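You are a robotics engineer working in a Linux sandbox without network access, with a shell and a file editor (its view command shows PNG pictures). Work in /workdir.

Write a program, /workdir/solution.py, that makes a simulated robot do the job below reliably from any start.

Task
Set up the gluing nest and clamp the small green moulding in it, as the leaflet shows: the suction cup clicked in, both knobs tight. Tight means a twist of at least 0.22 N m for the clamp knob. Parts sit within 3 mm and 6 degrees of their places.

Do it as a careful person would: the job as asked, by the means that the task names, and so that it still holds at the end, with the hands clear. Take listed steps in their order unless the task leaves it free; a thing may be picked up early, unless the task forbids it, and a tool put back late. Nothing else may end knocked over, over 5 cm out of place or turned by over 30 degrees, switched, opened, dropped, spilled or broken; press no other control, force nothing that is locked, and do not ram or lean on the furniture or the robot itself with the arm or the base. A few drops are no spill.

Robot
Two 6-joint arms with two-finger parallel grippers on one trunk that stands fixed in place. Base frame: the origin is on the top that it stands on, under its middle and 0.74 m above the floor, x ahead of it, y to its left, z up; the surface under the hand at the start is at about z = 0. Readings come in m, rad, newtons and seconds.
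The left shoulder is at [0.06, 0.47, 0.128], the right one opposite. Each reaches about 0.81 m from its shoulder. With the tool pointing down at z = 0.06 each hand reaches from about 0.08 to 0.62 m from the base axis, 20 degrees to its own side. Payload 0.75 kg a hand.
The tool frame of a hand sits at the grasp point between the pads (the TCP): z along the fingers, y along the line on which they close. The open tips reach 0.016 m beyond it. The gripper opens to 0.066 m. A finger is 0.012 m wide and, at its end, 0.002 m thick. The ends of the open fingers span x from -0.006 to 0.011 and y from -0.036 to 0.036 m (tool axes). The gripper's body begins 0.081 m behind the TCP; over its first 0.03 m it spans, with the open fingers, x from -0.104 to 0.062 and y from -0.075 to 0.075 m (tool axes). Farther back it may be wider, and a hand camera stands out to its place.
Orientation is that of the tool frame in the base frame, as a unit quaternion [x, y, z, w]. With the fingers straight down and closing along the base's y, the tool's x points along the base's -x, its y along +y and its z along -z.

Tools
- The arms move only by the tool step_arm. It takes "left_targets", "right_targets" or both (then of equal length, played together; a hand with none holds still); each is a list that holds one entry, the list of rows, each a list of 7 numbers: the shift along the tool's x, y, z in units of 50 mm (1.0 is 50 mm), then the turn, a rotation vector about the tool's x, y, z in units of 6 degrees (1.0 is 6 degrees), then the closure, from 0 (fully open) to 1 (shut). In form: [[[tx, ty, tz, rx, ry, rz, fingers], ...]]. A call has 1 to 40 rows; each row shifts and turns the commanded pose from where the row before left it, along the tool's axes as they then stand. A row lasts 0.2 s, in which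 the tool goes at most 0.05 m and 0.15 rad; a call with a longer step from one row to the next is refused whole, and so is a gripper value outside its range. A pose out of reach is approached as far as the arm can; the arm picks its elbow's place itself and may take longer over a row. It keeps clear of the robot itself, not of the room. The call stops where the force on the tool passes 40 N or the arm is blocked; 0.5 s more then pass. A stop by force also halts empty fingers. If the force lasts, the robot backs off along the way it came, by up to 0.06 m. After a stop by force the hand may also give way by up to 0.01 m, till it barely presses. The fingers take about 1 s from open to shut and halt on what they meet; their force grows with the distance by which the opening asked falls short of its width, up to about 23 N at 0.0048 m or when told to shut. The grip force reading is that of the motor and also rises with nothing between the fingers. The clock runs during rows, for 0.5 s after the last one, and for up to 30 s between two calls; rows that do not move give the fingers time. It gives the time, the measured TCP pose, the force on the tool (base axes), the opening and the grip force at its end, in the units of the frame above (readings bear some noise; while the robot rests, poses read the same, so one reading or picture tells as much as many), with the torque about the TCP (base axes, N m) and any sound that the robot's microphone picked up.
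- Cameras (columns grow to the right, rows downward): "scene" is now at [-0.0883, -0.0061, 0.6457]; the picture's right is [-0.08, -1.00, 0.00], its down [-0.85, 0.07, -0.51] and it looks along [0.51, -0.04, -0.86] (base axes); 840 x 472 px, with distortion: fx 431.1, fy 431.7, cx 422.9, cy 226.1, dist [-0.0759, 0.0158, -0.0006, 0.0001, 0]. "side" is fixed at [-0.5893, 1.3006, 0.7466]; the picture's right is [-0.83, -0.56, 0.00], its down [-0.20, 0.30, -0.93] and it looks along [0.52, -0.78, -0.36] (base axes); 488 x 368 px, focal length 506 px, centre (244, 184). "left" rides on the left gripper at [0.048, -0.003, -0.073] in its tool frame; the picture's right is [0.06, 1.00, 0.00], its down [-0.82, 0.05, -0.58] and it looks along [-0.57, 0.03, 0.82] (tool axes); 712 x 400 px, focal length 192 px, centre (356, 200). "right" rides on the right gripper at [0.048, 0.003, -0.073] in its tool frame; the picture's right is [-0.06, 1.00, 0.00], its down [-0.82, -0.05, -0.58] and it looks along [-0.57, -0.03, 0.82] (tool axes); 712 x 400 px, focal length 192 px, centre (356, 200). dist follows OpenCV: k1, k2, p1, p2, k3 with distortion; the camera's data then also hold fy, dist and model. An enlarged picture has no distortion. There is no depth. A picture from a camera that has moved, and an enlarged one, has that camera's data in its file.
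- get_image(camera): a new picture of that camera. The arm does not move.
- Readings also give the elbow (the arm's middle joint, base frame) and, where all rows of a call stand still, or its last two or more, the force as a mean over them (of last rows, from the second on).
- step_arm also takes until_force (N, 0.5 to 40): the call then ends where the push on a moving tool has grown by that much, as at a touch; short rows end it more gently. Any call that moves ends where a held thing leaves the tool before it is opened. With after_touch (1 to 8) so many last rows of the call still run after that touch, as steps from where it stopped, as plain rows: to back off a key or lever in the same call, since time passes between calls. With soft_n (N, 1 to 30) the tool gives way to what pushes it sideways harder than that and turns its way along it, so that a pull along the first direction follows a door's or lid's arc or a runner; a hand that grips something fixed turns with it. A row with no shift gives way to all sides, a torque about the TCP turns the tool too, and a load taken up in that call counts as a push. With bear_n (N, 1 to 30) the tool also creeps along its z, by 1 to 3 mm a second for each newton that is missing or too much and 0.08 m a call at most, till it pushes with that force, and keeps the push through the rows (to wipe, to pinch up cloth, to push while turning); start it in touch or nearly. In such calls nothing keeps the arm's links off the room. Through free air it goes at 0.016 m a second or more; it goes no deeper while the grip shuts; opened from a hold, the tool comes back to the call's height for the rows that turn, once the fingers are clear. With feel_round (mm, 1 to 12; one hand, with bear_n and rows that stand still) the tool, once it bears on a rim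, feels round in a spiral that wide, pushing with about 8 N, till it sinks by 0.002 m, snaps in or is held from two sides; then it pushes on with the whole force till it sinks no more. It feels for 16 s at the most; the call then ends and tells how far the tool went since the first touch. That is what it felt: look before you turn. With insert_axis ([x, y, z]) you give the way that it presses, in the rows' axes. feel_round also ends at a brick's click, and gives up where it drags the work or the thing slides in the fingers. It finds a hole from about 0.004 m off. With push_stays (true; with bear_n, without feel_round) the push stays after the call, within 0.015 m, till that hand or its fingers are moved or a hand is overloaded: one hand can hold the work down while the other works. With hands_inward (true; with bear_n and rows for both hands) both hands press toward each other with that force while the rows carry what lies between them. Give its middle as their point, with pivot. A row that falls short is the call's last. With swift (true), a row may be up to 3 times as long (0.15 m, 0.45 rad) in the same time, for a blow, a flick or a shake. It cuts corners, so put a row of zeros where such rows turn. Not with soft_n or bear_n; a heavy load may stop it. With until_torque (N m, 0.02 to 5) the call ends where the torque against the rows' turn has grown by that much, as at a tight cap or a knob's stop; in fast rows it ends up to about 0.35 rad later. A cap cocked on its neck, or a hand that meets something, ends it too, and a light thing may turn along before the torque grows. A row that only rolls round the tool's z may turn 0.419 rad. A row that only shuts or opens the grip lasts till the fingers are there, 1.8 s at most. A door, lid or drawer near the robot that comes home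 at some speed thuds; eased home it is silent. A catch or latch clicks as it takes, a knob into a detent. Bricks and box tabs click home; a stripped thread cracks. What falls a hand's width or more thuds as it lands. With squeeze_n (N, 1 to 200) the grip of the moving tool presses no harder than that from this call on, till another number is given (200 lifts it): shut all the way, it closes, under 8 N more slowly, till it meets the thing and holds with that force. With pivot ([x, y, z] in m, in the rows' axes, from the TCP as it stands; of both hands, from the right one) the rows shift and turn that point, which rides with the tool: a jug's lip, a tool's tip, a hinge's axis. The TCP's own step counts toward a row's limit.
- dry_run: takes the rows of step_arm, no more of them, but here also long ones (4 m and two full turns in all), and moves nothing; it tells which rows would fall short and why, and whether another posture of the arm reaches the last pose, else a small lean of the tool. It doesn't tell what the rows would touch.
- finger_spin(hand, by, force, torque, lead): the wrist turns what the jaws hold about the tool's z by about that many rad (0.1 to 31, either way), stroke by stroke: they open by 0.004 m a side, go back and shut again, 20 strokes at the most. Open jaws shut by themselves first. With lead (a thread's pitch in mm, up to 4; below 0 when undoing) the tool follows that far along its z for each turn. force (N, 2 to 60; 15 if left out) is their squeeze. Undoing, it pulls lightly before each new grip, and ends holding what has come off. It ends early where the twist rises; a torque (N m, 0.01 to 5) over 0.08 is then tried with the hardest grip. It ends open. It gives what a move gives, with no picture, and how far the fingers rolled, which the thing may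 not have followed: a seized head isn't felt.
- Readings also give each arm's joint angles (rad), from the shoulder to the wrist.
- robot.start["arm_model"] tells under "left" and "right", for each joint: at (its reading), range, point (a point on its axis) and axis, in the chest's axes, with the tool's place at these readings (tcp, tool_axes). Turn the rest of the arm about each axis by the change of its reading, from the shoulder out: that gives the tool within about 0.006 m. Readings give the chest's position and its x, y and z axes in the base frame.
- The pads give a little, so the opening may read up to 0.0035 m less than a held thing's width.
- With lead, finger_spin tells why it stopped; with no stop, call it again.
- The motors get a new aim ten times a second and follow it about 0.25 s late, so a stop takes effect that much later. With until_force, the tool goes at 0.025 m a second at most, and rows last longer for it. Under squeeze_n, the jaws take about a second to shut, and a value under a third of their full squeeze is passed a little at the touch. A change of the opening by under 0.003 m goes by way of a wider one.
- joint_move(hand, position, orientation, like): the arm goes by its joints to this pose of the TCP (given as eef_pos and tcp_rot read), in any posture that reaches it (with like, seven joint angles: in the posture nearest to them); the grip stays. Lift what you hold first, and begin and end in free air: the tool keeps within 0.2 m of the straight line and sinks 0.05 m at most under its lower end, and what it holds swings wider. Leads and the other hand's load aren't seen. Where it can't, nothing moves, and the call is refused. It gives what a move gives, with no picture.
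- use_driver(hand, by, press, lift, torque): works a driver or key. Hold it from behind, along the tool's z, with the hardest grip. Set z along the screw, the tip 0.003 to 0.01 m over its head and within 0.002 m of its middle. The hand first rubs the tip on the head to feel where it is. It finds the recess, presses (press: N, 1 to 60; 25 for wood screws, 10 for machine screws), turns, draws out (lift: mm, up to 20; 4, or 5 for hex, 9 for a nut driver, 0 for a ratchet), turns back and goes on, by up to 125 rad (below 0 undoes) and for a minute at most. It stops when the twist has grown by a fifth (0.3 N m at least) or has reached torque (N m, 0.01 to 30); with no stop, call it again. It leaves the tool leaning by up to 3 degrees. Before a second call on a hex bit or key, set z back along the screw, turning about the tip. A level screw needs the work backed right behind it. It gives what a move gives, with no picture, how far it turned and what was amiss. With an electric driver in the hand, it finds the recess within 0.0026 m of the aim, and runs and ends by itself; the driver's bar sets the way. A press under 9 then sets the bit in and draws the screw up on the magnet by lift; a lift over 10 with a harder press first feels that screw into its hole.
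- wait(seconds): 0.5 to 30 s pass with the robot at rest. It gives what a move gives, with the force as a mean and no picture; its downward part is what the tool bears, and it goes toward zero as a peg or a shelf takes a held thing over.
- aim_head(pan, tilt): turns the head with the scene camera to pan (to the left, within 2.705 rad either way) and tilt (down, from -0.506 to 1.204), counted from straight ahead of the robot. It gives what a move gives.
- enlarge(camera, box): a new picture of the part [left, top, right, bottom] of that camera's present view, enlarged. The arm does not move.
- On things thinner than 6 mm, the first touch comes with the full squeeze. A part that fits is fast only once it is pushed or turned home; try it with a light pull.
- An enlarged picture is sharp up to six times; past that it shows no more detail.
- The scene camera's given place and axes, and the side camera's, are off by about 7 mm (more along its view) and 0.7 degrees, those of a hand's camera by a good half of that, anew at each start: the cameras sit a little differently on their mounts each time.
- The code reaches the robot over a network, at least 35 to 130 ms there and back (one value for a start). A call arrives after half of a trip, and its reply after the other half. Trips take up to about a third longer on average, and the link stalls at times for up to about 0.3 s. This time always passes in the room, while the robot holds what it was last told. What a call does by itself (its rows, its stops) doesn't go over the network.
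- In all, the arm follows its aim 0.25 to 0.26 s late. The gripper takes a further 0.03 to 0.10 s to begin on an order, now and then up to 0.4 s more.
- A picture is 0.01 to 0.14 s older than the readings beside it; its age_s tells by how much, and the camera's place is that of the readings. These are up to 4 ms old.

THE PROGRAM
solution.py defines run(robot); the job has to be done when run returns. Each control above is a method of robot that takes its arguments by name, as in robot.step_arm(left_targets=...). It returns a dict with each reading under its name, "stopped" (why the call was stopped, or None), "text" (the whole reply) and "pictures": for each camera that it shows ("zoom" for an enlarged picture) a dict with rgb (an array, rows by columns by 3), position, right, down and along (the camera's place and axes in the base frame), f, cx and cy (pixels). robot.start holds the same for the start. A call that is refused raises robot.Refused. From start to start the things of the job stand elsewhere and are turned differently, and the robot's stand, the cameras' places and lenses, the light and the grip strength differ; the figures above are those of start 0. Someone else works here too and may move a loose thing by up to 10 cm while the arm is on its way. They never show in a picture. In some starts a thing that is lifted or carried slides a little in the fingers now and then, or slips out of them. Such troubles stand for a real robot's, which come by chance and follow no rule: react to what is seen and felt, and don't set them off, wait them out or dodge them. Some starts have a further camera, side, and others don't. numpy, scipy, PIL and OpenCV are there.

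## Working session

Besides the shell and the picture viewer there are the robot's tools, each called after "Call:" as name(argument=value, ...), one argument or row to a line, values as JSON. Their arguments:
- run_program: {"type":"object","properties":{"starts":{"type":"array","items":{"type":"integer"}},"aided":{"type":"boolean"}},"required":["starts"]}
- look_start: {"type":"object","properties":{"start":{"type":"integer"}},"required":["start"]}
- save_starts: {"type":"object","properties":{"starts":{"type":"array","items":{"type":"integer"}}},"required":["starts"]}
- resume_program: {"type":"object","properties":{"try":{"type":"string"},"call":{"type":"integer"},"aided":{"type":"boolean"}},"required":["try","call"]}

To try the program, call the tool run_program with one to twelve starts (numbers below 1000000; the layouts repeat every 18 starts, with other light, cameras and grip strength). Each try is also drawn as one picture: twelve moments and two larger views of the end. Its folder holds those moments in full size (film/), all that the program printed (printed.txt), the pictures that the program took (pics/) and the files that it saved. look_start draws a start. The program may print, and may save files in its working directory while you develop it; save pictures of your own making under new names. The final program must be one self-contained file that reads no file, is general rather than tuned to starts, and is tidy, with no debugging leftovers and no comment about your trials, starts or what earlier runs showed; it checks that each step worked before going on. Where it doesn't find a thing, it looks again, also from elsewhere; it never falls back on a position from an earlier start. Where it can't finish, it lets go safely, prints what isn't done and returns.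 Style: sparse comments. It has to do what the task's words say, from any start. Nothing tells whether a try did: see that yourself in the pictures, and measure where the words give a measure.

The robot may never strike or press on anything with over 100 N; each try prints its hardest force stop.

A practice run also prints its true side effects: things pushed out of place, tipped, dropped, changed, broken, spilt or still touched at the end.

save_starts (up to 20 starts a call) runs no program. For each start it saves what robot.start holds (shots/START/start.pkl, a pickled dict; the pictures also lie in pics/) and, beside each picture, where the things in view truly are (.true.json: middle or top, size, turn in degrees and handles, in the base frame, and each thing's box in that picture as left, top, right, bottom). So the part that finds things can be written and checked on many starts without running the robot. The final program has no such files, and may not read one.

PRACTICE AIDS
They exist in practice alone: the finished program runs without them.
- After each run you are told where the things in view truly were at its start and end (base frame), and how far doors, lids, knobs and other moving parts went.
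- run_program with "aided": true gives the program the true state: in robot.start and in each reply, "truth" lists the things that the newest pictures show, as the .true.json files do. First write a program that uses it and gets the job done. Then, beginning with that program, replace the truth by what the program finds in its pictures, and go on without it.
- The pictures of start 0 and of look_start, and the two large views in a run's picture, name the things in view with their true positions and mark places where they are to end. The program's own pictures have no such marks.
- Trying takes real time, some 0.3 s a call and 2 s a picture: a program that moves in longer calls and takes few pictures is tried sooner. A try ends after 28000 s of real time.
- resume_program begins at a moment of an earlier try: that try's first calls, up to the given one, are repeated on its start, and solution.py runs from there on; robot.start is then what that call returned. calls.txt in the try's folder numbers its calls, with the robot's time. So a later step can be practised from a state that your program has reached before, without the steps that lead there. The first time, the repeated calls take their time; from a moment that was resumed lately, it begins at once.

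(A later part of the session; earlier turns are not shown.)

```bash
cd /workdir; sed -n 330,440p src/i_job.py; cat dev/devlog.py
```

```text
        arm.roll(roll - arm.q[5])
        T = frame(rot_z(np.arctan2(-arm.pose[1, 0], -arm.pose[0, 0])) @ DOWN, apply(knob.pose, [0, 0, 0.026]))
        off, height = arm.miss(T)
        say('  regrip', off * 1e3, height * 1e3, arm.twist)  #dev
        if off > 1.5 * MM or abs(height) > 2.5 * MM:
            arm.glide(T, 3 * MM)

    def screw_down(self, arm, knob, goal):
        """Turns the gripped knob stroke by stroke till it bears, then tightens it."""
        self.load, height, idle = None, max(knob.pose[2, 3] - goal[2, 3], 0), [0.03]
        for _ in range(18):
            if arm.width < 0.028:
                self.lose(knob, 'is not in the hand')
            start = arm.q[5]
            bears = arm.roll(KNOB_SWING - start, 0.41 if height > 3 * MM else 0.14, until_torque=0.12)
            say('  stroke', arm.q[5] - start, arm.twist, 'w', arm.width * 1e3, bears)  #dev
            idle += [] if bears else [arm.twist]
            height = max(height - KNOB_PITCH * (arm.q[5] - start) / (2 * np.pi), 0)
            knob.pose = raised(goal, height)
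            self.regrip(arm, knob, -1.0 if bears else -KNOB_SWING)
            if bears:
                height = self.knob_height(arm, knob, goal)
            arm.jaws(0)
            if bears and height < 2 * MM:
                return self.tighten(arm, knob, np.clip(np.median(idle), 0, 0.12) + KNOB_TWIST)
            if bears:
                arm.roll(-1.5, until_torque=0.4)
        raise Trouble('the knob does not run down its stud')

    def tighten(self, arm, knob, twist):
        while arm.width > 0.028 and arm.command[5] < KNOB_SWING and not knob.fast:
            arm.roll(np.clip(twist - arm.twist, 0.05, 0.2), rest=3)
            knob.fast = arm.twist > twist
            say('  tighten', arm.q[5], arm.twist, 'of', twist, 'w', arm.width * 1e3)  #dev

    def advance(self, kind, place):
        """Does the next thing toward filling a seat."""
        room = self.room
        goal, entry = room.plate @ place, kind.entry - place[2, 3]
        self.hunt([kind])
        loose = [part for part in room.parts if part.kind is kind and part.seat is None]
        if not loose:
            raise Trouble('no %s was found' % kind.name)
        part = next((part for part in loose if kind.sits(part.pose, goal)), None)
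        if part and part.fast:
            part.pose, part.seat = kind.nearest(goal, part.pose), place
            return
        strays = [part for part in loose if room.is_on_plate(part)]
        plan = room.next_move(self.arms, [part] if part else strays or loose, goal, entry + GIVE_RISE)
        if plan is None or part and plan.goal is not goal:
            raise Trouble('no grasp was found for the %s' % kind.name)
        say('PLAN', kind.name, plan.arm.name, plan.cost, 'from', plan.part.centre * 1e3, 'direct' if plan.goal is goal else plan.goal[:3, 3] * 1e3, 'tilt', np.degrees(np.arccos(-(plan.start @ plan.grasp.pose)[2, 2].clip(-1, 1))), 'open', plan.opening * 1e3)  #dev
        try:
            (self.fasten if part else self.move)(plan, goal, entry)
        except Trouble:
            room.failures.append(plan.start @ plan.grasp.pose)
            raise

    def move(self, plan, goal, entry):
        arm, part = plan.arm, plan.part
        self.take(plan)
        if plan.goal is not goal:
            return self.set_down(arm, plan.goal)
        arm.sounds = ''
        opening = self.insert(arm, goal, entry)
        if part.kind is CUP:
            self.click_in(arm, part)
        if part.kind is KNOB:
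            self.screw_down(arm, part, goal)
        part.pose = part.kind.nearest(goal, part.pose)
        self.let_go(arm, opening)
        self.sight(arm, part)

    def fasten(self, plan, goal, entry):
        """Makes a cup or a knob fast that already sits on its seat."""
        if plan.part.kind is CUP:
            self.press_cup(plan)
        else:
            self.reach(plan)
            self.screw_down(plan.arm, plan.part, goal)
            self.let_go(plan.arm, 0.05)
        self.sight(plan.arm, plan.part)

    def fill(self, kind, place):
        for _ in range(12):
            if not self.attempt(self.advance, kind, place):
                self.recover()
            if any(part.seat is place for part in self.room.parts):
                return
        raise self.trouble or Trouble('the %s does not stay on its seat' % kind.name)


def run(robot):
    robot = Spy(robot)  #dev
    job = Job(robot)
    left = [(kind, place) for kind, places in STEPS for place in places]
    try:
        job.survey()
        while left:
            job.fill(*left[0])
            left.pop(0)
    except (Trouble, robot.Refused) as trouble:
        print('Stopped: %s. Not fitted: %s.' % (trouble, ', '.join(kind.name for kind, _ in left)))
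    except Exception:  #dev
        say(traceback.format_exc()); print(traceback.format_exc()[-400:])  #dev
    job.attempt(job.park)
    dump()  #dev

import pickle, time, traceback
LOG = []
CLOCK = [0.0, 0, 0]
def note(tag, *a, **k):
    LOG.append(dict(tag=tag, a=a, t=CLOCK[0], call=CLOCK[1], pic=CLOCK[2], **{n: (v.copy() if isinstance(v, np.ndarray) else v) for n, v in k.items()}))
def say(*a):
    s = '%6.1f c%d p%d ' % tuple(CLOCK) + ' '.join(np.array2string(np.asarray(x), precision=2, suppress_small=True) if isinstance(x, (np.ndarray, tuple)) else '%.2f' % x if isinstance(x, float) else str(x) for x in a)
    with open('say.txt', 'a') as f: f.write(s + '\n')
def dump():
    pickle.dump(LOG, open('log.pkl', 'wb'))
class Spy:
    def __init__(s, robot):
        s._r = robot; s.start = robot.start; s.Refused = robot.Refused; s.truth = {}
    def __getattr__(s, name):
        def f(**kw):
            r = getattr(s._r, name)(**kw); CLOCK[1] += 1
            if 'clock' in r: CLOCK[0] = r['clock']
            if r.get('pictures'): CLOCK[2] += 1
            note('call', name, kw=kw, r={k: v for k, v in r.items() if k != 'pictures'})
            odd = [l for l in r.get('text', '').split('\n') if not l.startswith(('clock', 'left_', 'right_', 'chest', 'head pan', 'left joints', 'right joints', 'taken', 'stops so far')) and 'times; it has' not in l and 'hardest press' not in l]
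            if odd: say('   TEXT', name, ' | '.join(odd)[:400])
            return r
        return f
```

```bash
cd /workdir; cat src/f_parts.py src/g_plan.py
```

```text
class Kind:
    """A sort of part: its shape, the turns that map it on itself, how it can rest and where it can be gripped."""

    def __init__(self, name, shape, grips, entry, is_round=True, flips=(), lying=(), ribbed=False):
        self.name, self.shape, self.is_round, self.entry = name, shape, is_round, entry * MM
        self.height = shape.points[:, 2].max()
        self.centre = np.array([0, 0, self.height / 2])
        self.spin = spread(0, [0, 0, 11 * ribbed])
        self.inner = shape.middle + 0.7 * (shape.points - shape.middle)
        self.twins = [np.eye(4)] + [frame(R, self.centre - R @ self.centre) for R in flips]
        self.rests = [frame(R, [0, 0, -(shape.points @ R[2]).min()]) for R in (np.eye(3), *lying)]
        self.grasps = []
        for point, turn, width, cost in grips:
            for roll, tilt in itertools.product([0] if is_round else [0, np.pi], np.arange(-170, 181, 10) * DEG):
                R = rot_z(turn * DEG + roll) @ DOWN @ rot_y(tilt)
                grasp = Grasp(frame(R, np.array(point) * MM - R @ PINCH), width * MM, cost)
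                if min(gap(f, T, shape, np.eye(4)) for f, T in fingers_at(grasp.pose, grasp.width)) > -0.9 * MM:
                    self.grasps.append(grasp)

    def variants(self, T):
        """All poses that put the part where T does."""
        turns = np.arange(0, 360, 15) * DEG if self.is_round else [0]
        if self.is_round and abs(T[2, 2]) < 0.95:
            level = np.arctan2(T[2, 1], T[2, 0])
            turns = [level + k * np.pi + d * DEG for k in (0, 1) for d in (0, -12, 12)]
        return np.array([T @ frame(rot_z(a)) @ twin for a in turns for twin in self.twins])

    def nearest(self, T, like):
        """The pose that puts the part where T does and is turned the most as `like` is."""
        poses = [T @ twin for twin in self.twins]
        if self.is_round:
            turns = [P[:3, :3].T @ like[:3, :3] for P in poses]
            poses = [P @ frame(rot_z(np.arctan2(R[1, 0] - R[0, 1], R[0, 0] + R[1, 1]))) for P, R in zip(poses, turns)]
        return max(poses, key=lambda P: np.trace(P[:3, :3].T @ like[:3, :3]))

    def apart(self, A, B):
        """Distance and angle between two poses of the part."""
        A = self.nearest(A, B)
        return norm(apply(A, self.centre) - apply(B, self.centre)), norm(untwist(inv(A) @ B)[3:])

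    def sits(self, T, goal):
        x, y, z = apply(T, self.centre) - apply(goal, self.centre)
        return np.hypot(x, y) < 3 * MM and -6 * MM < z < (12 if self is KNOB else 3) * MM and self.apart(T, goal)[1] < 6 * DEG


class Grasp:
    def __init__(self, pose, width, cost):
        self.pose, self.width, self.cost = pose, width, cost


class Part:
    def __init__(self, kind, pose):
        self.kind, self.pose, self.seat, self.fast = kind, pose, None, kind not in (CUP, KNOB)

    @property
    def centre(self):
        return apply(self.pose, self.kind.centre)

    @property
    def body(self):
        return self.kind.shape, self.pose


def fingers_at(T, opening):
    return [(FINGERS[side], T @ frame(p=[0, side * opening / 2, 0])) for side in (1, -1)]


def gap(a, A, b, B, reach=0.03):
    """The room between the shapes a and b at the poses A and B, up to `reach`."""
    if norm(apply(A, a.middle) - apply(B, b.middle)) > a.radius + b.radius + reach:
        return reach
    rel, least = inv(B) @ A, reach
    for points, solid in ((apply(rel, a.points), b), (apply(inv(rel), b.points), a)):
        points = points[((points > solid.low - reach) & (points < solid.high + reach)).all(1)]
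        if len(points):
            least = min(least, solid.distance(points).min())
    return least


HALF_TURNS = rot_x(np.pi), rot_y(np.pi), rot_z(np.pi)
CUP = Kind('suction cup', cup_shape(), [((0, 0, 31), 0, 26, 0), ((0, 0, 19), 0, 17.6, 2)], 0,
           lying=[rot_y(80.2 * DEG), rot_y(np.pi)])
BLOCK = Kind('rest block', block_shape(), [((0, 0, 20), 0, 16, 0), ((0, 0, 20), 90, 40, 0.2)], 12, False, HALF_TURNS,
             [rot_x(np.pi / 2), rot_y(np.pi / 2)])
PIN = Kind('nest pin', pin_shape(), [((0, 0, 32), 0, 14.3, 0), ((0, 0, 40), 0, 14.3, 0.3)], 0, lying=[rot_y(99.4 * DEG)])
MOULDING = Kind('moulding', moulding_shape(), [((0, 0, 11), a, 18, 0) for a in range(0, 180, 15)], 42.5, False)
SPACER = Kind('spacer', spacer_shape(), [((0, 0, 23), 0, 20, 0)], 65.7, True, HALF_TURNS[1:2], [rot_y(np.pi / 2)])
ASKEW = [((x, 0, 6), turn, 24, 3) for x in (15, -20) for turn in (12, -12)]
STRAP = Kind('strap', strap_shape(), [((3, 0, 6), 0, 22, 0), ((3, 0, 9), 0, 22, 0.8)] + ASKEW, 65.7, False, HALF_TURNS[:1],
             [rot_x(np.pi / 2)])
WASHER = Kind('washer', washer_shape(), [((0, 0, 3), 0, 24, 0), ((0, 0, 4.2), 0, 24, 0.5)], 65.7, True, HALF_TURNS[1:2])
KNOB = Kind('knob', knob_shape(), [((-2.8, 0, 14), 0, 35, 0)], 65.7,
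            lying=[rot_y(np.pi), *(rot_y(a * DEG) @ rot_z(15 * DEG) for a in (44, 90))], ribbed=True)


def seat(x, y, z, turn=0):
    return frame(rot_z(turn * DEG), np.array([x, y, z]) * MM)


# The leaflet's steps: a kind and its seats on the plate.
STEPS = [(CUP, [seat(0, 0, -12)]),
         (BLOCK, [seat(0, 48, 0), seat(0, -48, 0)]),
         (PIN, [seat(42, -45, -15), seat(-42, -45, -15), seat(-42, 45, -15)]),
         (MOULDING, [seat(0, 0, 32)]),
         (SPACER, [seat(0, 90, 0), seat(0, -90, 0)]),
         (STRAP, [seat(0, 90, 35, -90), seat(0, -90, 35, 90)]),
         (WASHER, [seat(0, 90, 47), seat(0, -90, 47)]),
         (KNOB, [seat(0, 90, 52), seat(0, -90, 52)])]


FOREARM_SHAPE = Shape().lathe(0, 0, [(38, -30), (38, 330)], 25).finish()
TRUNK = [(POST, np.eye(4)), (ARM_BASE, seat(60, 470, 0)), (ARM_BASE, seat(60, -470, 0))]
TAKE_RISE, GIVE_RISE = 0.05, 0.016
HARDEST, STOPOVER = 14.0, 5.0


class Room:
    """What stands where, and ways through it."""

    def __init__(self, plate, rack, holder, leaflet, table):
        self.plate, self.holder, self.table = plate, holder, table
        self.parts, self.hints, self.phantoms, self.failures = [], [], [], []
        far_edge = apply(inv(plate), table)[:, 0].max()
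        self.stands = [(PLATE, plate), (RACK, rack), (HOLDER, holder)]
        self.furniture = [(LEAFLET, leaflet), (WALL, plate @ frame(p=[far_edge, 0, -PLATE_TOP]))]

    def bodies(self, without=None):
        return self.stands + self.furniture + TRUNK + self.blockers(without)

    def lacks(self, kind):
        return len(dict(STEPS)[kind]) - sum(part.kind is kind for part in self.parts)

    def add(self, kind, T):
        """Notes a part that was seen, unless it is one too many or the place is taken."""
        inner = apply(T, kind.inner)
        taken = any((shape.distance(apply(inv(P), inner)) < 0).mean() > 0.25 for shape, P in self.bodies())
        if self.lacks(kind) and not taken:
            self.parts.append(Part(kind, T))

    def is_on_plate(self, part):
        return (np.abs(apply(inv(self.plate), part.centre)[:2]) < PLATE.high[:2]).all()

    def decks(self):
        """The things that a part may rest on, with the heights of their tops."""
        flat = self.stands + [part.body for part in self.parts if part.kind is MOULDING]
        return [(shape, T, apply(T, shape.skin[0])[:, 2].max()) for shape, T in flat]

    def spots(self, view, uv, height):
        """Where the middle of a part may be that is seen at a pixel and lies so high over its support."""
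        def depth(shape, T, z, p):
            return -shape.distance(apply(inv(T), [[p[0], p[1], z - MM]]))[0]

        low = view.ground(uv, height)[0]
        spots = [low] * all(depth(shape, T, z, low) < 0 or shape is not PLATE for shape, T, z in self.decks())
        for shape, T, z in self.decks():
            p = view.ground(uv, z + height)[0]
            spots += [p] * int(depth(shape, T, z, p) > -4 * MM)
        return spots or [low]

    def blockers(self, without=None):
        return [part.body for part in self.parts if part is not without]

    def clearance(self, bodies, without=None, reach=0.03):
        others = self.bodies(without)
        centres = np.array([apply(T, shape.middle) for shape, T in others])
        radii = np.array([shape.radius for shape, _ in others])
        least = reach
        for shape, T in bodies:
            for k in np.flatnonzero(norm(centres - apply(T, shape.middle), axis=1) < radii + shape.radius + least):
                least = min(least, gap(shape, T, *others[k], max(least, 0)))
        return least

    def arm_clearance(self, arm, q, reach=0.03):
        elbow, wrist, _ = arm.links(q)
        axis = (wrist - elbow) / FOREARM
        fore = frame(rotv(np.cross(UP, axis) * angle(UP, axis) / norm(axis[:2])), elbow)
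        palm = arm.true_pose(q)
        return min(self.clearance([(PALM, palm), (FOREARM_SHAPE, fore)], reach=reach), lowest(PALM, palm))

    def room_cost(self, arm, T, rise, width, part):
        """The cost of the hand's tightness on its way down to T, and how far the jaws may open there."""
        floor = min(lowest(*finger) for finger in fingers_at(T, width))
        if floor < -2.5 * MM:
            return np.inf, None
        palm = min(self.arm_clearance(arm, arm.joints_for(raised(T, h)), 0.02) for h in (0, rise))
        best = np.inf, None
        for spare, cost in ((0.016, 0), (0.009, 0.4), (0.005, 1.5)) * int(palm > 0.006):
            opening = min(width + spare, FULL_OPENING)
            fingers = fingers_at(T, opening) + fingers_at(T, width) + fingers_at(raised(T, 0.015), opening)
            free = self.clearance(fingers, part, 0.008)
            if free > -2.5 * MM:
                own = min(0.012, *(own_clearance(arm, arm.joints_for(raised(T, h)), opening) for h in (0, rise / 2, rise)))
                cost += 2 * (1 - free / 0.008) ** 2 + 2 * (1 - palm / 0.02) ** 2 + 3 * (1 - own / 0.012) ** 2
                best = min(best, (cost + 2.5 * max(1 - free / MM, 0) + 2.5 * max(0.5 - floor / MM, 0), opening))
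            if best[0] < 0.4:
                break
        return best

    def best_pose(self, arm, part, grasp, poses, rise, limit=HARDEST):
        """Of some poses of the part, the one at which a grasp works best: its cost, the pose and the jaws' opening."""
        hands = poses @ grasp.pose
        best, costs = (limit, None, None), pose_costs(arm, hands, rise)
        for T in self.failures:
            alike = np.exp(4 * ((hands[:, :3, :3] * T[:3, :3]).sum((1, 2)) - 3))
            costs += alike * (norm(hands[:, :3, 3] - T[:3, 3], axis=1) < 0.025)
        for k in np.argsort(costs):
            if costs[k] >= best[0] - 0.05:
                break
            extra, opening = self.room_cost(arm, hands[k], rise, grasp.width, part)
            if costs[k] + extra < best[0]:
                best = costs[k] + extra, poses[k], opening
        return best

    def plan(self, arms, part, start, goal, rise, limit=HARDEST, plumb=False):
        """The best way to take the part at `start` and set it down at `goal` in one grasp."""
        kind, best = part.kind, None
        starts, goals = kind.variants(start), kind.variants(goal)
        grasps = [grasp for grasp in kind.grasps if not plumb or grasp.pose[2, 2] < -0.999]
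        held = np.array([grasp.pose for grasp in grasps])[:, None]
        options = []
        for arm in arms:
            takes, gives = pose_costs(arm, starts @ held, TAKE_RISE).min(1), pose_costs(arm, goals @ held, rise).min(1)
            options += [(grasp.cost + take + give, give, arm, grasp) for grasp, take, give in zip(grasps, takes, gives)]
        for bound, give, arm, grasp in sorted(options, key=lambda option: option[0]):
            if bound >= limit - 0.05:
                break
            take, taken, opening = self.best_pose(arm, part, grasp, starts, TAKE_RISE, limit - give - grasp.cost)
            if taken is not None:
                give, given, _ = self.best_pose(arm, part, grasp, goals, rise, limit - take - grasp.cost)
                if given is not None:
                    limit = grasp.cost + take + give
                    best = Plan(limit, arm, part, grasp, taken, opening, goal)
        return best

    def free_spots(self, arms, part):
        """Clear places on the table: one handy for each arm, and two that both reach."""
        spots = np.array(list(itertools.product(np.arange(0.06, 0.5, 0.02), np.arange(-0.4, 0.41, 0.02), [0.01])))
        room = np.min([shape.distance(apply(inv(T), spots)) for shape, T in self.bodies(part)], 0) - part.kind.shape.radius
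        reach = np.array([norm(spots[:, :2] - arm.shoulder[:2], axis=1) for arm in arms])
        tight = np.where(room > 0.012, np.maximum(0.07 - room, 0), np.inf) + 0.3 * np.maximum(0.2 - norm(spots, axis=1), 0)
        shared = tight + np.maximum(reach.max(0) - 0.5, 0)
        chosen = [(tight + 0.3 * np.abs(r - 0.33)).argmin() for r in reach] + [shared.argmin()]
        chosen.append((shared + (norm(spots - spots[chosen[-1]], axis=1) < 0.1)).argmin())
        return spots[chosen] * [1, 1, 0]

    def stopovers(self, arms, part):
        """Poses in which the part can be left on the table."""
        kind = part.kind
        for spot, rest in itertools.product(self.free_spots(arms, part), kind.rests):
            for a in [0] if kind.is_round and abs(rest[2, 2]) > 0.95 else np.arange(0, 360, 30) * DEG:
                yield frame(rot_z(a), spot) @ shifted(rest, -apply(rest, kind.centre) * [1, 1, 0])

    def next_move(self, arms, parts, goal, rise):
        """The move that best brings one of the parts to its seat: straight there, or to the table for a new grasp."""
        kind = parts[0].kind
        plans = [self.plan(arms, part, part.pose, goal, rise, plumb=kind is KNOB) for part in parts]
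        best = min(filter(None, plans), key=lambda plan: plan.cost, default=None)
        limit = best.cost - STOPOVER if best else 2 * HARDEST
        for part in parts if limit > 0 else []:
            for T in self.stopovers(arms, part):
                shaky = 4 * (kind in (PIN, CUP) and T[2, 2] > 0.95)
                first = self.plan(arms, part, part.pose, T, GIVE_RISE, min(limit - shaky, HARDEST))
                second = first and self.plan(arms, part, T, goal, rise, min(limit - shaky - first.cost, HARDEST), kind is KNOB)
                if second:
                    best, limit = first, first.cost + second.cost + shaky
        for part in parts if best is None else []:
            plans = [self.plan(arms, part, part.pose, T, GIVE_RISE) for T in self.stopovers(arms, part)]
            best = best or min(filter(None, plans), key=lambda plan: plan.cost - 20 * plan.goal[2, 2], default=None)
        return best

    def route(self, arm, goal, load=None):
        """Joint angles along a free way to the pose `goal`."""
        ends = [arm.q, arm.joints_for(goal)]
        if (ends[1] < JOINT_LOW - 0.05).any() or (ends[1] > JOINT_HIGH + 0.05).any():
            raise Trouble('out of the %s arm\'s reach' % arm.name)
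        part, held = load or (None, None)

        def room_at(q):
            T, opening = arm.true_pose(q), max(arm.width, (1 - arm.closure) * FULL_OPENING)
            bodies = fingers_at(T, opening) + ([(part.kind.shape, T @ held)] if part else [])
            return min(self.clearance(bodies, part, 0.02), self.arm_clearance(arm, q, 0.02),
                       own_clearance(arm, q, opening) + 0.005, *(lowest(*b) for b in bodies))

        def detour(q, rise, draw, swing=0.0):
            T = raised(arm.true_pose(q), rise)
            out = T[:3, 3] - T[:3, 2] * HAND - arm.shoulder
            span = norm(out[:2])
            radius = min(max(span - draw, min(span, 0.22)), np.sqrt(max(0.585 ** 2 - out[2] ** 2, 0.01)))
            q = arm.joints_for(shifted(T, np.r_[out[:2], 0] * (radius / span - 1)))
            q[0] += swing
            if draw > 0.2:
                q[3:5] = 0, np.pi - q[1] - q[2]
            return np.clip(q, JOINT_LOW, JOINT_HIGH)

        def length(a, b):
            return max(norm(arm.forward(a)[:3, 3] - arm.forward(b)[:3, 3]) / 0.035, np.abs(b - a).max() / 0.13)

        def is_free(a, b, growth):
            along = np.linspace(a, b, int(1.6 * length(a, b)) + 2)[1:]
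            for q in along[np.argsort(np.arange(len(along)) % 4, kind='stable')[::-1]]:
                needed = min(0.019, *(room + growth * norm(arm.true_pose(q)[:3, 3] - p) for room, p in tight))
                if room_at(q) < needed:
                    return False
            return True

        def explore(growth):
            queue, came = [(0, 0, 0, None)], {}
            while queue and 1 not in came:
                _, cost, k, parent = heapq.heappop(queue)
                if k not in came and (parent is None or is_free(nodes[parent], nodes[k], growth)):
                    came[k] = parent
                    for j in set(range(len(nodes))) - set(came):
                        total = cost + length(nodes[k], nodes[j]) + 1
                        heapq.heappush(queue, (total + length(nodes[j], nodes[1]), total, j, k))
            return came

        tight = [(room_at(q) - 2.5 * MM, arm.true_pose(q)[:3, 3]) for q in ends]
        stages = [*itertools.product((0.04, 0.11, 0), (0.06, 0.15, 0)), (-0.012, 0.09), (0.1, 0.25), (0.2, 0.25),
                  (0.02, 0.04, 0.2), (0.02, 0.04, -0.2)]
        nodes = ends + [detour(q, *stage) for q in ends for stage in stages if any(stage)]
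        came = next((came for came in map(explore, (0.15, 0.02)) if 1 in came), None)
        if came is None:
            raise Trouble('there is no free way for the %s arm' % arm.name)
        path, k = [], 1
        while k:
            a, b = nodes[came[k]], nodes[k]
            path, k = [*np.linspace(a, b, int(length(a, b)) + 2)[1:], b] + path, came[k]
        return path


class Plan:
    def __init__(self, cost, arm, part, grasp, start, opening, goal):
        self.cost, self.arm, self.part, self.grasp = cost, arm, part, grasp
        self.start, self.opening, self.goal = start, opening, goal


def pose_costs(arm, T, rise):
    """How awkward it is for the arm to come down to each of the poses from `rise` above, the room aside."""
    down, lean = -T[..., 2, 2], np.abs(T[..., 2, 1])
    cost = np.where((down > 0.42) & (lean < 0.25), (np.arccos(down.clip(-1, 1)) / (32 * DEG)) ** 2 + 8 * lean, np.inf)
    for height in (0, rise):
        q = arm.joints_for(frame(p=[0, 0, height]) @ T)
        spare = np.minimum(q - JOINT_LOW, JOINT_HIGH - q)
        cost = cost + np.where(spare > 0, 6 * np.maximum(0.3 - spare, 0) ** 2, np.inf).sum(-1)
        cost = cost + 0.01 * q[..., 5] ** 2 + 15 * np.maximum(0.9 - q[..., 2], 0) ** 2
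    return cost


def own_clearance(arm, q, opening):
    T = arm.forward(q)
    return KEEP_OUT.distance(np.vstack([apply(P, shape.points) for shape, P in [(PALM, T)] + fingers_at(T, opening)])).min()


def lowest(shape, T):
    return (shape.points @ T[2, :3]).min() + T[2, 3]
```

```bash
cd /workdir; cat src/h_find.py; cat dev/i6.py; cat dev/show.py; cat dev/events.py
```

```text
# Finding things: colours give the spots, the edges of a closer picture give the pose.

CELL = 2 * MM
CELLS = np.stack(np.meshgrid(np.arange(-0.04, 0.85, CELL), np.arange(-0.75, 0.75, CELL), 0.0, indexing='ij'), -1)[:, :, 0]
SURE, LIKELY = 0.72, 0.5


class Chart:
    """A view laid flat on the table, with its colours as they differ from the table's."""

    def __init__(self, view, table_cells):
        Q = apply(inv(view.pose), CELLS)
        self.view, self.uv = view, view.project(Q)
        self.seen = view.within(self.uv) & (Q[..., 2] > 0.02)
        t = np.log(view.sample(cv2.GaussianBlur(view.rgb.astype(np.float32), (0, 0), 0.6), self.uv) + 6)
        sample = t[table_cells & self.seen]
        d = sample - np.median(sample, 0)
        unlike = np.abs(d - d[:, 1:2]).max(1)
        t -= np.median(sample[unlike <= np.median(unlike)], 0)
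        self.red, self.light, self.blue = t[..., 0] - t[..., 1], t[..., 1], t[..., 2] - t[..., 1]

    def free_of(self, bodies, margin=2 * MM):
        mask = np.ones(self.view.size[::-1], np.uint8)
        for shape, T in bodies:
            self.view.blot(mask, shape, T, margin)
        return self.view.sample(mask, self.uv) > 0

    def box(self, mask, depth, width):
        """The middle of the patch of that size that stands out best."""
        size = np.array([width, depth]) / CELL
        inner, outer = (cv2.blur(np.float32(mask & self.seen), tuple(s.astype(int))) for s in (size, size + 24))
        part = size.prod() / (size + 24).prod()
        score = inner - (outer - inner * part) / (1 - part)
        return CELLS[np.unravel_index(score.argmax(), score.shape)].copy()

    def tinted(self, kind):
        red, light, blue = self.red, self.light, self.blue
        grey = (red > 0.08) & (red < 0.5) & (np.abs(blue) < 0.35)
        return {MOULDING: (light > 0.25) & (red < 0.06) & (blue < -0.04), KNOB: (red > 0.8) & (blue > -0.35),
                STRAP: (red > 0.62) & (blue < -0.35), CUP: (red < -0.22) & (blue > 0.3),
                SPACER: (red > 0.05) & (red < 0.7) & (blue < -0.45), BLOCK: grey & (light > 0.15),
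                PIN: grey, WASHER: grey & (light < -0.55)}[kind]

    def matches(self, kind, T):
        """Whether a part at T would have its colour in the picture."""
        i, j = ((self.view.ground(self.view.pixel(apply(T, kind.inner)), 0) - CELLS[0, 0])[:, :2] / CELL).astype(int).T
        return self.tinted(kind)[i.clip(0, CELLS.shape[0] - 1), j.clip(0, CELLS.shape[1] - 1)].mean() > 0.2

    def odd(self):
        """Cells that are lighter or darker than their surroundings."""
        level = np.uint8(np.clip(self.light * 60 + 150, 0, 255))
        return np.abs(level - np.int16(cv2.medianBlur(level, 31))) > 12


def cells_in(polygon):
    corners = np.int32((np.asarray(polygon)[:, :2] - CELLS[0, 0, :2]) / CELL)[:, ::-1]
    return cv2.fillConvexPoly(np.zeros(CELLS.shape[:2], np.uint8), corners.copy(), 1) > 0


def levelled(T, z):
    return frame(rot_z(np.arctan2(T[1, 0], T[0, 0])), [T[0, 3], T[1, 3], z])


def find_room(head):
    """Finds the plate, which fixes the head's true place, then the rest of the furniture."""
    ahead = cells_in([(0.05, -0.35), (0.5, -0.35), (0.5, 0.35), (0.05, 0.35)])
    view = head.look()
    chart = Chart(view, ahead)

    def fitted(name, shape, spot, height, origin, radius, cov, least):
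        guess = frame(p=np.r_[view.ground(view.pixel(spot), height)[0, :2], origin])
        fit = locate(head.look(guess[:3, 3], radius), shape, guess, cov, rounds=3)
        say('room', name, fit.share, fit.count, fit.pose[:3, 3] * 1e3, guess[:3, 3] * 1e3)  #dev
        if fit.share < least:
            raise Trouble('the %s was not found' % name)
        return fit.pose

    spot = chart.box((chart.red > 0.08) & (np.abs(chart.light) < 0.35), 0.18, 0.28)
    seen = fitted('plate', PLATE, spot, 0.012, PLATE_TOP, 0.12, spread(10, [0.8, 0.8, 2]), 0.55)
    plate = levelled(seen, PLATE_TOP)
    view.pose = head.viewpoint = plate @ inv(seen) @ head.viewpoint
    chart = Chart(view, ahead)
    green = (np.abs(chart.red) < 0.08) & (np.abs(chart.blue) < 0.15) & (chart.light < 0.25) & chart.seen
    _, labels, stats, _ = cv2.connectedComponentsWithStats(cv2.morphologyEx(np.uint8(green), cv2.MORPH_OPEN, np.ones((9, 9))))
    points = apply(inv(plate), CELLS[labels == 1 + stats[1:, 4].argmax()])
    (x0, y0), (x1, y1) = np.percentile(points[:, :2], [0.1, 99.9], axis=0)
    table = apply(plate, [(x, y, -PLATE_TOP) for x, y in ((x0, y0), (x1, y0), (x1, y1), (x0, y1))])
    on_table, flat = cells_in(table), spread([10, 10, 1], [0.3, 0.3, 2])
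    dark = (chart.red > 0.08) & (chart.light < -0.3) & on_table & chart.free_of(TRUNK, 0.025)
    rack = fitted('rack', RACK, chart.box(dark, 0.06, 0.22), 0.01, 0, 0.08, flat, 0.45)
    dark &= chart.free_of([(RACK, rack)], 6 * MM)
    holder = fitted('washer holder', HOLDER, chart.box(dark, 0.05, 0.106), 0.008, 0, 0.06, flat, 0.35)
    paper = np.uint8((chart.red > 0.08) & (chart.light > 0.25) & on_table)
    _, labels, stats, _ = cv2.connectedComponentsWithStats(cv2.morphologyEx(paper, cv2.MORPH_CLOSE, np.ones((5, 5))))
    card = CELLS[labels == 1 + stats[1:, 4].argmax()]
    foot = np.percentile(card[:, 0], 3)
    middle = np.percentile(card[np.abs(card[:, 0] - foot - 0.02) < 0.02, 1], [3, 97]).mean()
    leaflet = fitted('leaflet', LEAFLET, np.array([foot, middle, 0]), 0, 0, 0.2, flat, 0.4)
    return Room(plate, rack, holder, leaflet, table)


def fit_part(view, kind, T, blockers, mm, rise=0.6, tilt=0.6):
    turn = 0.01 if kind.is_round and abs(T[2, 2]) > 0.95 else 12
    cov = spread_at(T, frame(p=apply(T, kind.centre)), [mm, mm, rise], [tilt, tilt, turn])
    return locate(view, kind.shape, T, cov + kind.spin, blockers)


def guesses(room, kind, view, uv):
    """Groups of poses in which a part may rest that is seen at a pixel."""
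    for T in (room.plate @ place for place in dict(STEPS)[kind]):
        if norm(view.pixel(apply(T, kind.centre)) - uv) < view.f * kind.shape.radius / norm(T[:3, 3] - view.pose[:3, 3]):
            yield [raised(T, height * MM) for height in ((0, 3, 6, 8) if kind is KNOB else (0,))]
    for rest in kind.rests:
        turns = [0] if kind.is_round and abs(rest[2, 2]) > 0.95 else np.arange(0, 360, 24) * DEG
        middle = apply(rest, kind.shape.middle)
        for spot in room.spots(view, uv, middle[2]):
            yield [frame(rot_z(a), spot) @ shifted(rest, -middle) for a in turns]


def identify(room, view, kind, groups, blockers, mm, part=None):
    """The best fit from groups of guesses, the likeliest group first; failing those, the part may lean on something."""
    fits = []
    for group in groups:
        fits += [fit_part(view, kind, T, blockers, mm) for T in group]
        fits.sort(key=Fit.merit, reverse=True)
        fits += [fit_part(view, kind, fit.pose, blockers, mm * k) for fit in fits[:2] for k in (1, 0.4)]
        fits.sort(key=Fit.merit, reverse=True)
        if fits[0].merit() > SURE:
            return fits[0]
    best = fits[0]
    for rise, tilt in ((1.8, 1.5), (4, 18)):
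        looser = max((fit_part(view, kind, fit.pose, blockers, 3, rise, tilt) for fit in fits[:2] * 2), key=Fit.merit)
        propped = tilt < 2 or room.clearance([(kind.shape, looser.pose)], part) < 3 * MM
        if propped and looser.merit() > best.merit() + 0.08:
            best = looser
    return best


def find_parts(room, eye):
    """Looks for the parts whose place is not known. Sure finds are added to the room, doubtful ones to its hints."""
    chart = Chart(eye.look(), cells_in(room.table))
    ground = cells_in(room.table) & chart.seen & chart.free_of(room.furniture + eye.blockers(), 4 * MM) & chart.free_of(TRUNK, 0.025)
    bare = chart.free_of(room.stands, 3 * MM)
    for kind in (MOULDING, KNOB, STRAP, CUP, SPACER, BLOCK, PIN, WASHER):
        if kind is WASHER and room.lacks(kind):
            search_holder(room, eye)
        if not room.lacks(kind):
            continue
        mask = chart.tinted(kind) * np.where(bare, 1, 0.4 * chart.odd() if kind in (PIN, WASHER) else 0.6) * ground
        doubtful = []
        for _ in range(room.lacks(kind) + 5):
            free = chart.free_of(room.blockers() + [(kind.shape, fit.pose) for fit in doubtful], 3 * MM)
            density = cv2.GaussianBlur(np.float32(mask * free), (0, 0), 0.35 * kind.shape.radius / CELL)
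            cell = np.unravel_index(density.argmax(), density.shape)
            if density[cell] < (0.25 if len(doubtful) >= room.lacks(kind) else 0.08) or not room.lacks(kind):
                break
            view = eye.look(chart.view.ground(chart.uv[cell], 0.02)[0], kind.shape.radius + 0.02)
            fit = identify(room, view, kind, guesses(room, kind, chart.view, chart.uv[cell]),
                           room.bodies() + eye.blockers(), 0.3 * kind.shape.radius / MM)
            say('seed', kind.name, CELLS[cell][:2] * 1e3, float(density[cell]), fit.share, fit.count, fit.pose[2, 2:] * [1, 1e3])  #dev
            merit = fit.merit() * (chart.matches(kind, fit.pose) or fit.merit() > SURE + 0.04)
            if merit > SURE:
                room.add(kind, fit.pose)
            elif merit > LIKELY and not any(old.kind is kind and kind.apart(old.pose, fit.pose)[0] < 0.01 for old in room.phantoms):
                doubtful.append(fit)
            mask[norm(CELLS - CELLS[cell], axis=2) < 0.7 * kind.shape.radius] = 0
        room.hints += [(kind, fit) for fit in doubtful]


def search_holder(room, eye):
    """Washers hardly differ in colour from their holder, so all of it is searched."""
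    def vacant(T):
        return all(norm((part.centre - T[:3, 3])[:2]) > 0.02 for part in room.parts)

    view = eye.look(apply(room.holder, [0, 0, 0.02]), 0.05)
    pegs = [seat(0, y, 24) for y in (-25, 25)]
    deck = [seat(x, y, 12) for y in (-44, -10, 10, 44) for x in (-8, 8)]
    leaning = [P @ frame(rot_z(a)) @ frame(rot_y(0.55), [0.017, 0, -0.006]) for P in pegs for a in np.arange(8) * np.pi / 4]
    for groups, mm in (([pegs[:1]], 1), ([pegs[1:]], 1), ([deck, leaning], 6), ([deck, leaning], 6)):
        groups = [[room.holder @ T for T in group if vacant(room.holder @ T)] for group in groups]
        if room.lacks(WASHER) and all(groups):
            fit = identify(room, view, WASHER, groups, room.blockers() + eye.blockers(), mm)
            say('holder', mm, fit.share, fit.count, (inv(room.holder) @ fit.pose)[:3, 3] * 1e3, fit.pose[2, 2])  #dev
            if fit.merit() > LIKELY and vacant(fit.pose):
                room.add(WASHER, fit.pose)
import pickle, numpy as np, sys
L = pickle.load(open('../runs/%s/log.pkl' % sys.argv[1],'rb'))
for e in L:
    if e['tag']=='call' and int(sys.argv[2])<=e['call']<=int(sys.argv[3]):
        r=e['r']
        if e['a'][0]!='step_arm': print(e['call'], e['a'][0]); continue
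        h = 'left' if 'left_targets' in e['kw'] else 'right'
        rows=np.array(e['kw'][h+'_targets'][0]); print(e['call'], h[0], len(rows), (rows[:,:3].sum(0)*50).round(1), round(rows[-1,6],2), r[h+'_eef_pos'], r[h+'_contact_force'], r[h+'_width'], r[h+'_gripper_force'], r.get('heard') or '', r['stopped'] or '', [(t['centre'], t.get('tilt')) for t in r.get('truth', []) if len(sys.argv) > 4 and sys.argv[4] in t['name']][:3] or '')
"""show.py run pic... : sheet of program pictures by their p-number; prints truth names matching -t"""
from util import *
import sys
def pics(run):
    fs = sorted((f for f in glob.glob('/workdir/runs/%s/pics/*.png' % run) if not os.path.basename(f).startswith('000_')), key=lambda f: int(os.path.basename(f).split('_')[0]))
    return fs
def truth_at(run, call, name):
    L = pickle.load(open('/workdir/runs/%s/log.pkl' % run, 'rb')); out = None
    for e in L:
        if e['tag'] == 'call' and e['call'] <= call and 'truth' in e['r']:
            t = [t for t in e['r']['truth'] if name in t['name']]
            if t: out = e['call'], t
    return out
if __name__ == '__main__':
    ims = []
    for a in sys.argv[1:]:
        if '_' in a: fs = pics(a); continue
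        im = cv2.imread(fs[int(a) - 1])[:, :, ::-1].copy(); im = cv2.resize(im, (712, int(712 * im.shape[0] / im.shape[1]))); cv2.putText(im, a, (8, 24), 0, 0.8, (255, 255, 0), 2); ims.append(im)
    sheet(ims, 2, '/tmp/s.png', w=1300)
"""events.py run... : troubles with the truth of that kind before and after"""
from show import *
import re
for run in sys.argv[1:]:
    run = os.path.basename(run); lines = open('/workdir/runs/%s/say.txt' % run).read().split('\n')
    print('==', run, lines[-2][:14], 'blocked', sum('BLOCKED' in l for l in lines))
    n = 0
    for l in lines:
        if 'TROUBLE' in l and 'put_aside' not in l:
            n += 1
            if n < 7: print(l[:130])
```

```bash
cd /workdir/dev; for r in ../runs/023*; do echo == $r; grep -n -E "snap|pop|press" $r/say.txt | cut -c1-170 | head -12; done
```

```text
== ../runs/023_start13
41:  95.6 c63 p36    TEXT step_arm heard: snap
42:  95.6 c63 p36   press 9.20 snap
== ../runs/023_start14
37: 114.1 c64 p35    TEXT step_arm heard: snap
43: 116.8 c67 p36    TEXT step_arm heard: pop
== ../runs/023_start15
42:  90.2 c65 p38    TEXT step_arm heard: snap
43:  90.2 c65 p38   press 6.10 snap
== ../runs/023_start16
49: 144.0 c86 p41    TEXT step_arm heard: snap
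50: 144.0 c86 p41   press -0.70 snap
== ../runs/023_start17
40:  95.7 c63 p36    TEXT step_arm heard: snap
41:  95.7 c63 p36   press 10.70 snap
== ../runs/023_start18
83: 224.1 c121 p79    TEXT step_arm heard: snap
86: 225.5 c122 p79    TEXT step_arm heard: pop
305: 945.0 c472 p254    TEXT step_arm heard: snap
== ../runs/023_start21
39: 114.7 c67 p37    TEXT step_arm heard: snap
== ../runs/023_start22
40: 109.5 c65 p36    TEXT step_arm heard: snap
41: 109.5 c65 p36   press 11.80 snap
== ../runs/023_start24
65: 229.9 c113 p49   press 5.20 
66: 231.1 c114 p49    TEXT step_arm heard: snap
67: 231.1 c114 p49   press 8.90 snap
== ../runs/023_start29
53: 180.6 c99 p47    TEXT step_arm heard: snap
54: 180.6 c99 p47   press 9.90 snap
== ../runs/023_start4
41:  89.5 c63 p36    TEXT step_arm heard: snap
42:  89.5 c63 p36   press 12.40 snap
== ../runs/023_start6
49: 158.4 c85 p39    TEXT step_arm heard: snap
50: 158.4 c85 p39   press 9.30 snap
```

```bash
cd /workdir; cat src/c_vision.py; cat src/a_geom.py
```

```text
def given_pose(picture):
    axes = np.array([picture['right'], picture['down'], picture['along']], float).T
    return frame(Rotation.from_matrix(axes).as_matrix(), picture['position'])


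class View:
    """A picture without distortion, with the pose of its camera."""

    def __init__(self, picture, pose):
        self.pose, self.rgb = pose, np.asarray(picture['rgb'])
        self.f, self.centre = picture['f'], np.array([picture['cx'], picture['cy']]) - 0.5
        self.size = np.array(self.rgb.shape[1::-1])
        self.tones = cv2.GaussianBlur(np.sqrt(self.rgb.astype(np.float32) / 255), (0, 0), 0.7)
        self.levels = None

    def blot(self, mask, shape, T, margin):
        """Clears the pixels that a shape covers."""
        for solid in shape.skin:
            Q = apply(inv(self.pose) @ T, solid)
            Q = Q[Q[:, 2] > 0.01]
            if len(Q):
                outline = cv2.convexHull(np.rint(self.project(Q)).astype(np.int32))
                cv2.fillPoly(mask, [outline], 0)
                cv2.polylines(mask, [outline], True, 0, int(2 * margin * self.f / Q[:, 2].mean()) + 1)

    def project(self, Q):
        return self.f * Q[..., :2] / np.maximum(Q[..., 2:], 1e-3) + self.centre

    def pixel(self, P):
        return self.project(apply(inv(self.pose), P))

    def ground(self, uv, z):
        ray = np.c_[(np.reshape(uv, (-1, 2)) - self.centre) / self.f, np.ones(np.size(uv) // 2)] @ self.pose[:3, :3].T
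        return self.pose[:3, 3] + ray * (z - self.pose[2, 3]) / np.minimum(ray[:, 2:], -1e-3)

    def within(self, uv, border=3):
        return ((uv > border) & (uv < self.size - 1 - border)).all(-1)

    def sample(self, image, uv):
        uv = uv.astype(np.float32)
        return cv2.remap(image, uv[..., 0], uv[..., 1], cv2.INTER_LINEAR, borderMode=cv2.BORDER_REPLICATE)

    def nearest_edges(self, uv, normals, reach):
        """Offset and strength of the best edge along each normal."""
        k = int(np.ceil(2 * reach.max())) + 3
        d = np.arange(-k, k + 1) * 0.5
        along = normals[:, ::-1] * [1, -1]
        line = uv[:, None] + d[None, :, None] * normals[:, None]
        tones = sum(self.sample(self.tones, line + o * along[:, None]) for o in (-1.5, 0, 1.5))
        g = norm(tones[:, 2:] - tones[:, :-2], axis=2) / 3
        d, a, b, c, r = d[2:-2], g[:, :-2], g[:, 1:-1], g[:, 2:], reach[:, None]
        value = np.where((b >= a) & (b > c) & (np.abs(d) <= r) & (b > 0.012), np.sqrt(b) * np.exp(-(d / r) ** 2), 0)
        i, j = np.arange(len(uv)), value.argmax(1)
        a, b, c, found = a[i, j], b[i, j], c[i, j], value[i, j] > 0
        offset = d[j] + 0.25 * (a - c) / np.minimum(a - 2 * b + c, -1e-9)
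        return np.where(found, offset, 0), np.where(found, b, 0)

    def edge_level(self, level):
        """Edge strength in eight directions, at a scale of 2 ** level."""
        if self.levels is None:
            gx, gy = (cv2.Sobel(self.tones, cv2.CV_32F, a, 1 - a, scale=0.125) for a in (1, 0))
            a, b = (cv2.GaussianBlur(t.sum(2), (0, 0), 0.8) for t in (gx * gx - gy * gy, 2 * gx * gy))
            power = np.hypot(a, b) + 1e-12
            m = np.maximum(np.sqrt(power) - 2 * np.sqrt(np.median(power[::3, ::3])), 0)
            turns = np.arange(8, dtype=np.float32) * np.float32(np.pi / 4)
            maps = [m / (m + 0.02) * np.maximum((a * np.cos(t) + b * np.sin(t)) / power, 0) ** 2 for t in turns]
            self.levels = []
            for _ in range(6):
                S = np.array([cv2.GaussianBlur(e, (0, 0), 0.8) for e in maps])
                self.levels.append(S - 0.6 * S.mean(0))
                maps = [cv2.dilate(e, np.ones((3, 3)))[::2, ::2] for e in maps]
        return self.levels[level]

    def visible(self, shape, T, blockers=()):
        """Seen edge points of a shape at the pose T: points, pixels, normals, pixel Jacobians, depths."""
        C = inv(self.pose) @ T
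        eye = inv(C)[:3, 3]
        P, tangents = shape.edges(eye)
        Q = apply(C, P)
        seen = np.flatnonzero((Q[:, 2] > 0.02) & self.within(self.project(Q)))
        seen = seen[~shape.hides(P[seen], eye)]
        for other, pose in blockers:
            rel = inv(pose) @ T
            seen = seen[~other.hides(apply(rel, P[seen]), apply(rel, eye), getattr(other, 'halo', -0.15 * MM))]
        P, Q = P[seen], Q[seen]
        uv = self.project(Q)
        t = self.project(Q + 1e-4 * tangents[seen] @ C[:3, :3].T) - uv
        t /= norm(t, axis=1)[:, None] + 1e-12
        D = np.zeros((len(P), 2, 3))
        D[:, 0, 0] = D[:, 1, 1] = 1
        D[:, :, 2] = -Q[:, :2] / Q[:, 2:]
        D = (D * (self.f / Q[:, 2])[:, None, None]) @ C[:3, :3]
        return P, uv, t[:, ::-1] * [1, -1], np.concatenate([D, np.cross(P[:, None], D)], 2), Q[:, 2]


class Camera:
    def __init__(self, robot, name):
        self.robot, self.name = robot, name

    def blockers(self):
        return []

    def look(self, centre=None, radius=None):
        """A picture of the whole view, or of what lies within `radius` of a point."""
        data, pose = self.robot.start['pictures'][self.name], self.viewpoint
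        size = np.array(data['rgb'].shape[1::-1])
        middle = half = size / 2
        if centre is not None:
            Q = apply(inv(pose), centre)
            Q[2] = max(Q[2], 0.04)
            xy = Q[:2] / Q[2]
            k1, k2 = (0, 0) if data.get('dist') is None else data['dist'][:2]
            uv = data['f'] * xy * (1 + k1 * (xy @ xy) + k2 * (xy @ xy) ** 2) + [data['cx'], data['cy']]
            half = size * np.clip(data['f'] * radius * norm(Q) / Q[2] ** 2 / size[1], 1 / 12, 1 / 2)
            middle = np.clip(uv, half, size - half)
        box = [int(round(c)) for c in (*(middle - half), *(middle + half))]
        return View(self.robot.enlarge(camera=self.name, box=box)['pictures']['zoom'], pose)


class Head(Camera):
    def __init__(self, robot):
        super().__init__(robot, 'scene')
        self.viewpoint = given_pose(robot.start['pictures']['scene'])

    def aim(self, pan, tilt):
        self.robot.aim_head(pan=pan, tilt=tilt)
        self.viewpoint = given_pose(self.robot.get_image(camera='scene')['pictures']['scene'])


class Fit:
    """A fitted pose, what the pictures alone tell of it, and the share and count of edge points found."""

    def __init__(self, pose, info, share, count):
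        self.pose, self.info, self.share, self.count = pose, info, share, count

    def merit(self):
        return self.share * min(self.count / 45, 1)


def search(view, shape, T, cov, blockers=(), tries=4000):
    """Coarse-to-fine random search for the pose near T that lays the most edges on the picture's."""
    P, _, normals, J, _ = view.visible(shape, T, blockers)
    if len(P) < 12:
        return T, 0.0
    some = RNG.permutation(len(P))[:160]
    P, normals, J = P[some].astype(np.float32), normals[some], J[some]
    bins = np.round(np.arctan2(normals[:, 1], normals[:, 0]) / (np.pi / 8)).astype(int) % 8
    W, A = np.linalg.inv(cov), np.einsum('nia,nib->ab', J, J) / len(P)
    C = inv(view.pose) @ T
    top = next((k for k in range(1, 5) if np.linalg.det(cov @ (W + A / 4.0 ** k)) < (tries / 4) ** 2), 5)
    X = RNG.standard_normal((tries, 6)) @ np.linalg.cholesky(cov).T * 1.2
    X[0] = 0
    for level in np.repeat(np.arange(top, -1, -1), 2):
        S = view.edge_level(level)
        R = (C[:3, :3] @ Rotation.from_rotvec(X[:, 3:]).as_matrix()).astype(np.float32)
        Q = P @ R.transpose(0, 2, 1) + apply(C, X[:, :3]).astype(np.float32)[:, None]
        q = np.rint(view.project(Q) / 2.0 ** level).astype(int)
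        u, v = np.clip(q[..., 0], 0, S.shape[2] - 1), np.clip(q[..., 1], 0, S.shape[1] - 1)
        score = (S[bins, v, u] * ((u == q[..., 0]) & (v == q[..., 1]))).mean(1) - 0.002 * ((X @ W) * X).sum(1)
        X = X[np.argsort(-score)[:40]]
        step = np.linalg.cholesky(np.linalg.inv(W + A / (0.55 * 2.0 ** level) ** 2))
        X = np.vstack([X, np.repeat(X, 20, 0) + RNG.standard_normal((20 * len(X), 6)) @ step.T])
    return T @ twist(X[0]), score.max()


def refine(view, shape, T, cov, prior, blockers=()):
    W, fit = np.linalg.inv(cov), Fit(T, np.zeros((6, 6)), 0.0, 0)
    for reach in (1.2, 0.8, 0.6, 0.5, 0.5):
        P, uv, normals, J, depth = view.visible(shape, T, blockers)
        if len(P) < 8:
            break
        per_mm = view.f / depth * MM
        r = reach * np.maximum(per_mm, 2.5)
        offset, strength = view.nearest_edges(uv, normals, np.maximum(r, 1.3))
        J = np.einsum('ni,nia->na', normals, J)
        w = np.minimum(strength / 0.05, 1) / (1 + (offset / (0.4 * r)) ** 2) / (0.36 + (0.15 * per_mm) ** 2)
        H = J.T @ (J * w[:, None])
        T = T @ twist(np.linalg.solve(H + W, J.T @ (w * offset) - W @ untwist(inv(prior) @ T)))
        found = (strength > 0.018) & (np.abs(offset) < np.maximum(0.8, 0.3 * per_mm))
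        fit = Fit(T, H, found.mean(), found.sum())
    return fit


def locate(view, shape, T, cov, blockers=(), rounds=1):
    fits = (refine(view, shape, search(view, shape, T, cov, blockers)[0], cov, T, blockers) for _ in range(rounds))
    return max(fits, key=lambda fit: fit.share * np.sqrt(fit.count))
"""Sets up the gluing nest and clamps the moulding in it, in the order of the leaflet."""
import heapq
import itertools

import cv2
import numpy as np
from scipy.spatial.transform import Rotation

MM = 1e-3
DEG = np.pi / 180
RNG = np.random.default_rng(0)
norm = np.linalg.norm


# Geometry: poses are 4 x 4 matrices, twists are (shift, rotation vector).

def rotv(v):
    a = float(norm(v))
    if a < 1e-12:
        return np.eye(3)
    x, y, z = np.asarray(v) / a
    K = np.array([[0, -z, y], [z, 0, -x], [-y, x, 0]])
    return np.eye(3) + np.sin(a) * K + (1 - np.cos(a)) * K @ K


def rot_x(a):
    c, s = np.cos(a), np.sin(a)
    return np.array([[1, 0, 0], [0, c, -s], [0, s, c]])


def rot_y(a):
    c, s = np.cos(a), np.sin(a)
    return np.array([[c, 0, s], [0, 1, 0], [-s, 0, c]])


def rot_z(a):
    c, s = np.cos(a), np.sin(a)
    return np.array([[c, -s, 0], [s, c, 0], [0, 0, 1]])


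def frame(R=None, p=None):
    T = np.eye(4)
    if R is not None:
        T[:3, :3] = R
    if p is not None:
        T[:3, 3] = p
    return T


def inv(T):
    return frame(T[:3, :3].T, -T[:3, :3].T @ T[:3, 3])


def apply(T, P):
    return np.asarray(P) @ T[:3, :3].T + T[:3, 3]


def shifted(T, d):
    return frame(T[:3, :3], T[:3, 3] + d)


def raised(T, height):
    return shifted(T, [0, 0, height])


def twist(x):
    return frame(rotv(x[3:]), x[:3])


def untwist(T):
    return np.r_[T[:3, 3], Rotation.from_matrix(T[:3, :3]).as_rotvec()]


def adjoint(T):
    R, p = T[:3, :3], T[:3, 3]
    return np.block([[R, np.cross(p, R.T).T], [np.zeros((3, 3)), R]])


def between(A, B, u):
    turn = untwist(inv(A) @ B)[3:]
    return frame(A[:3, :3] @ rotv(turn * u), A[:3, 3] + u * (B[:3, 3] - A[:3, 3]))


def angle(a, b):
    return float(np.arctan2(norm(np.cross(a, b)), np.dot(a, b)))


def spread(mm, deg):
    return np.diag(np.r_[np.broadcast_to(mm, 3) * MM, np.broadcast_to(deg, 3) * DEG] ** 2)


def spread_at(T, about, mm, deg):
    """A spread given along the axes of the frame `about`, as seen from the pose T."""
    A = adjoint(inv(T) @ about)
    return A @ spread(mm, deg) @ A.T


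DOWN = np.diag([-1.0, 1.0, -1.0])
UP = np.array([0.0, 0.0, 1.0])
```

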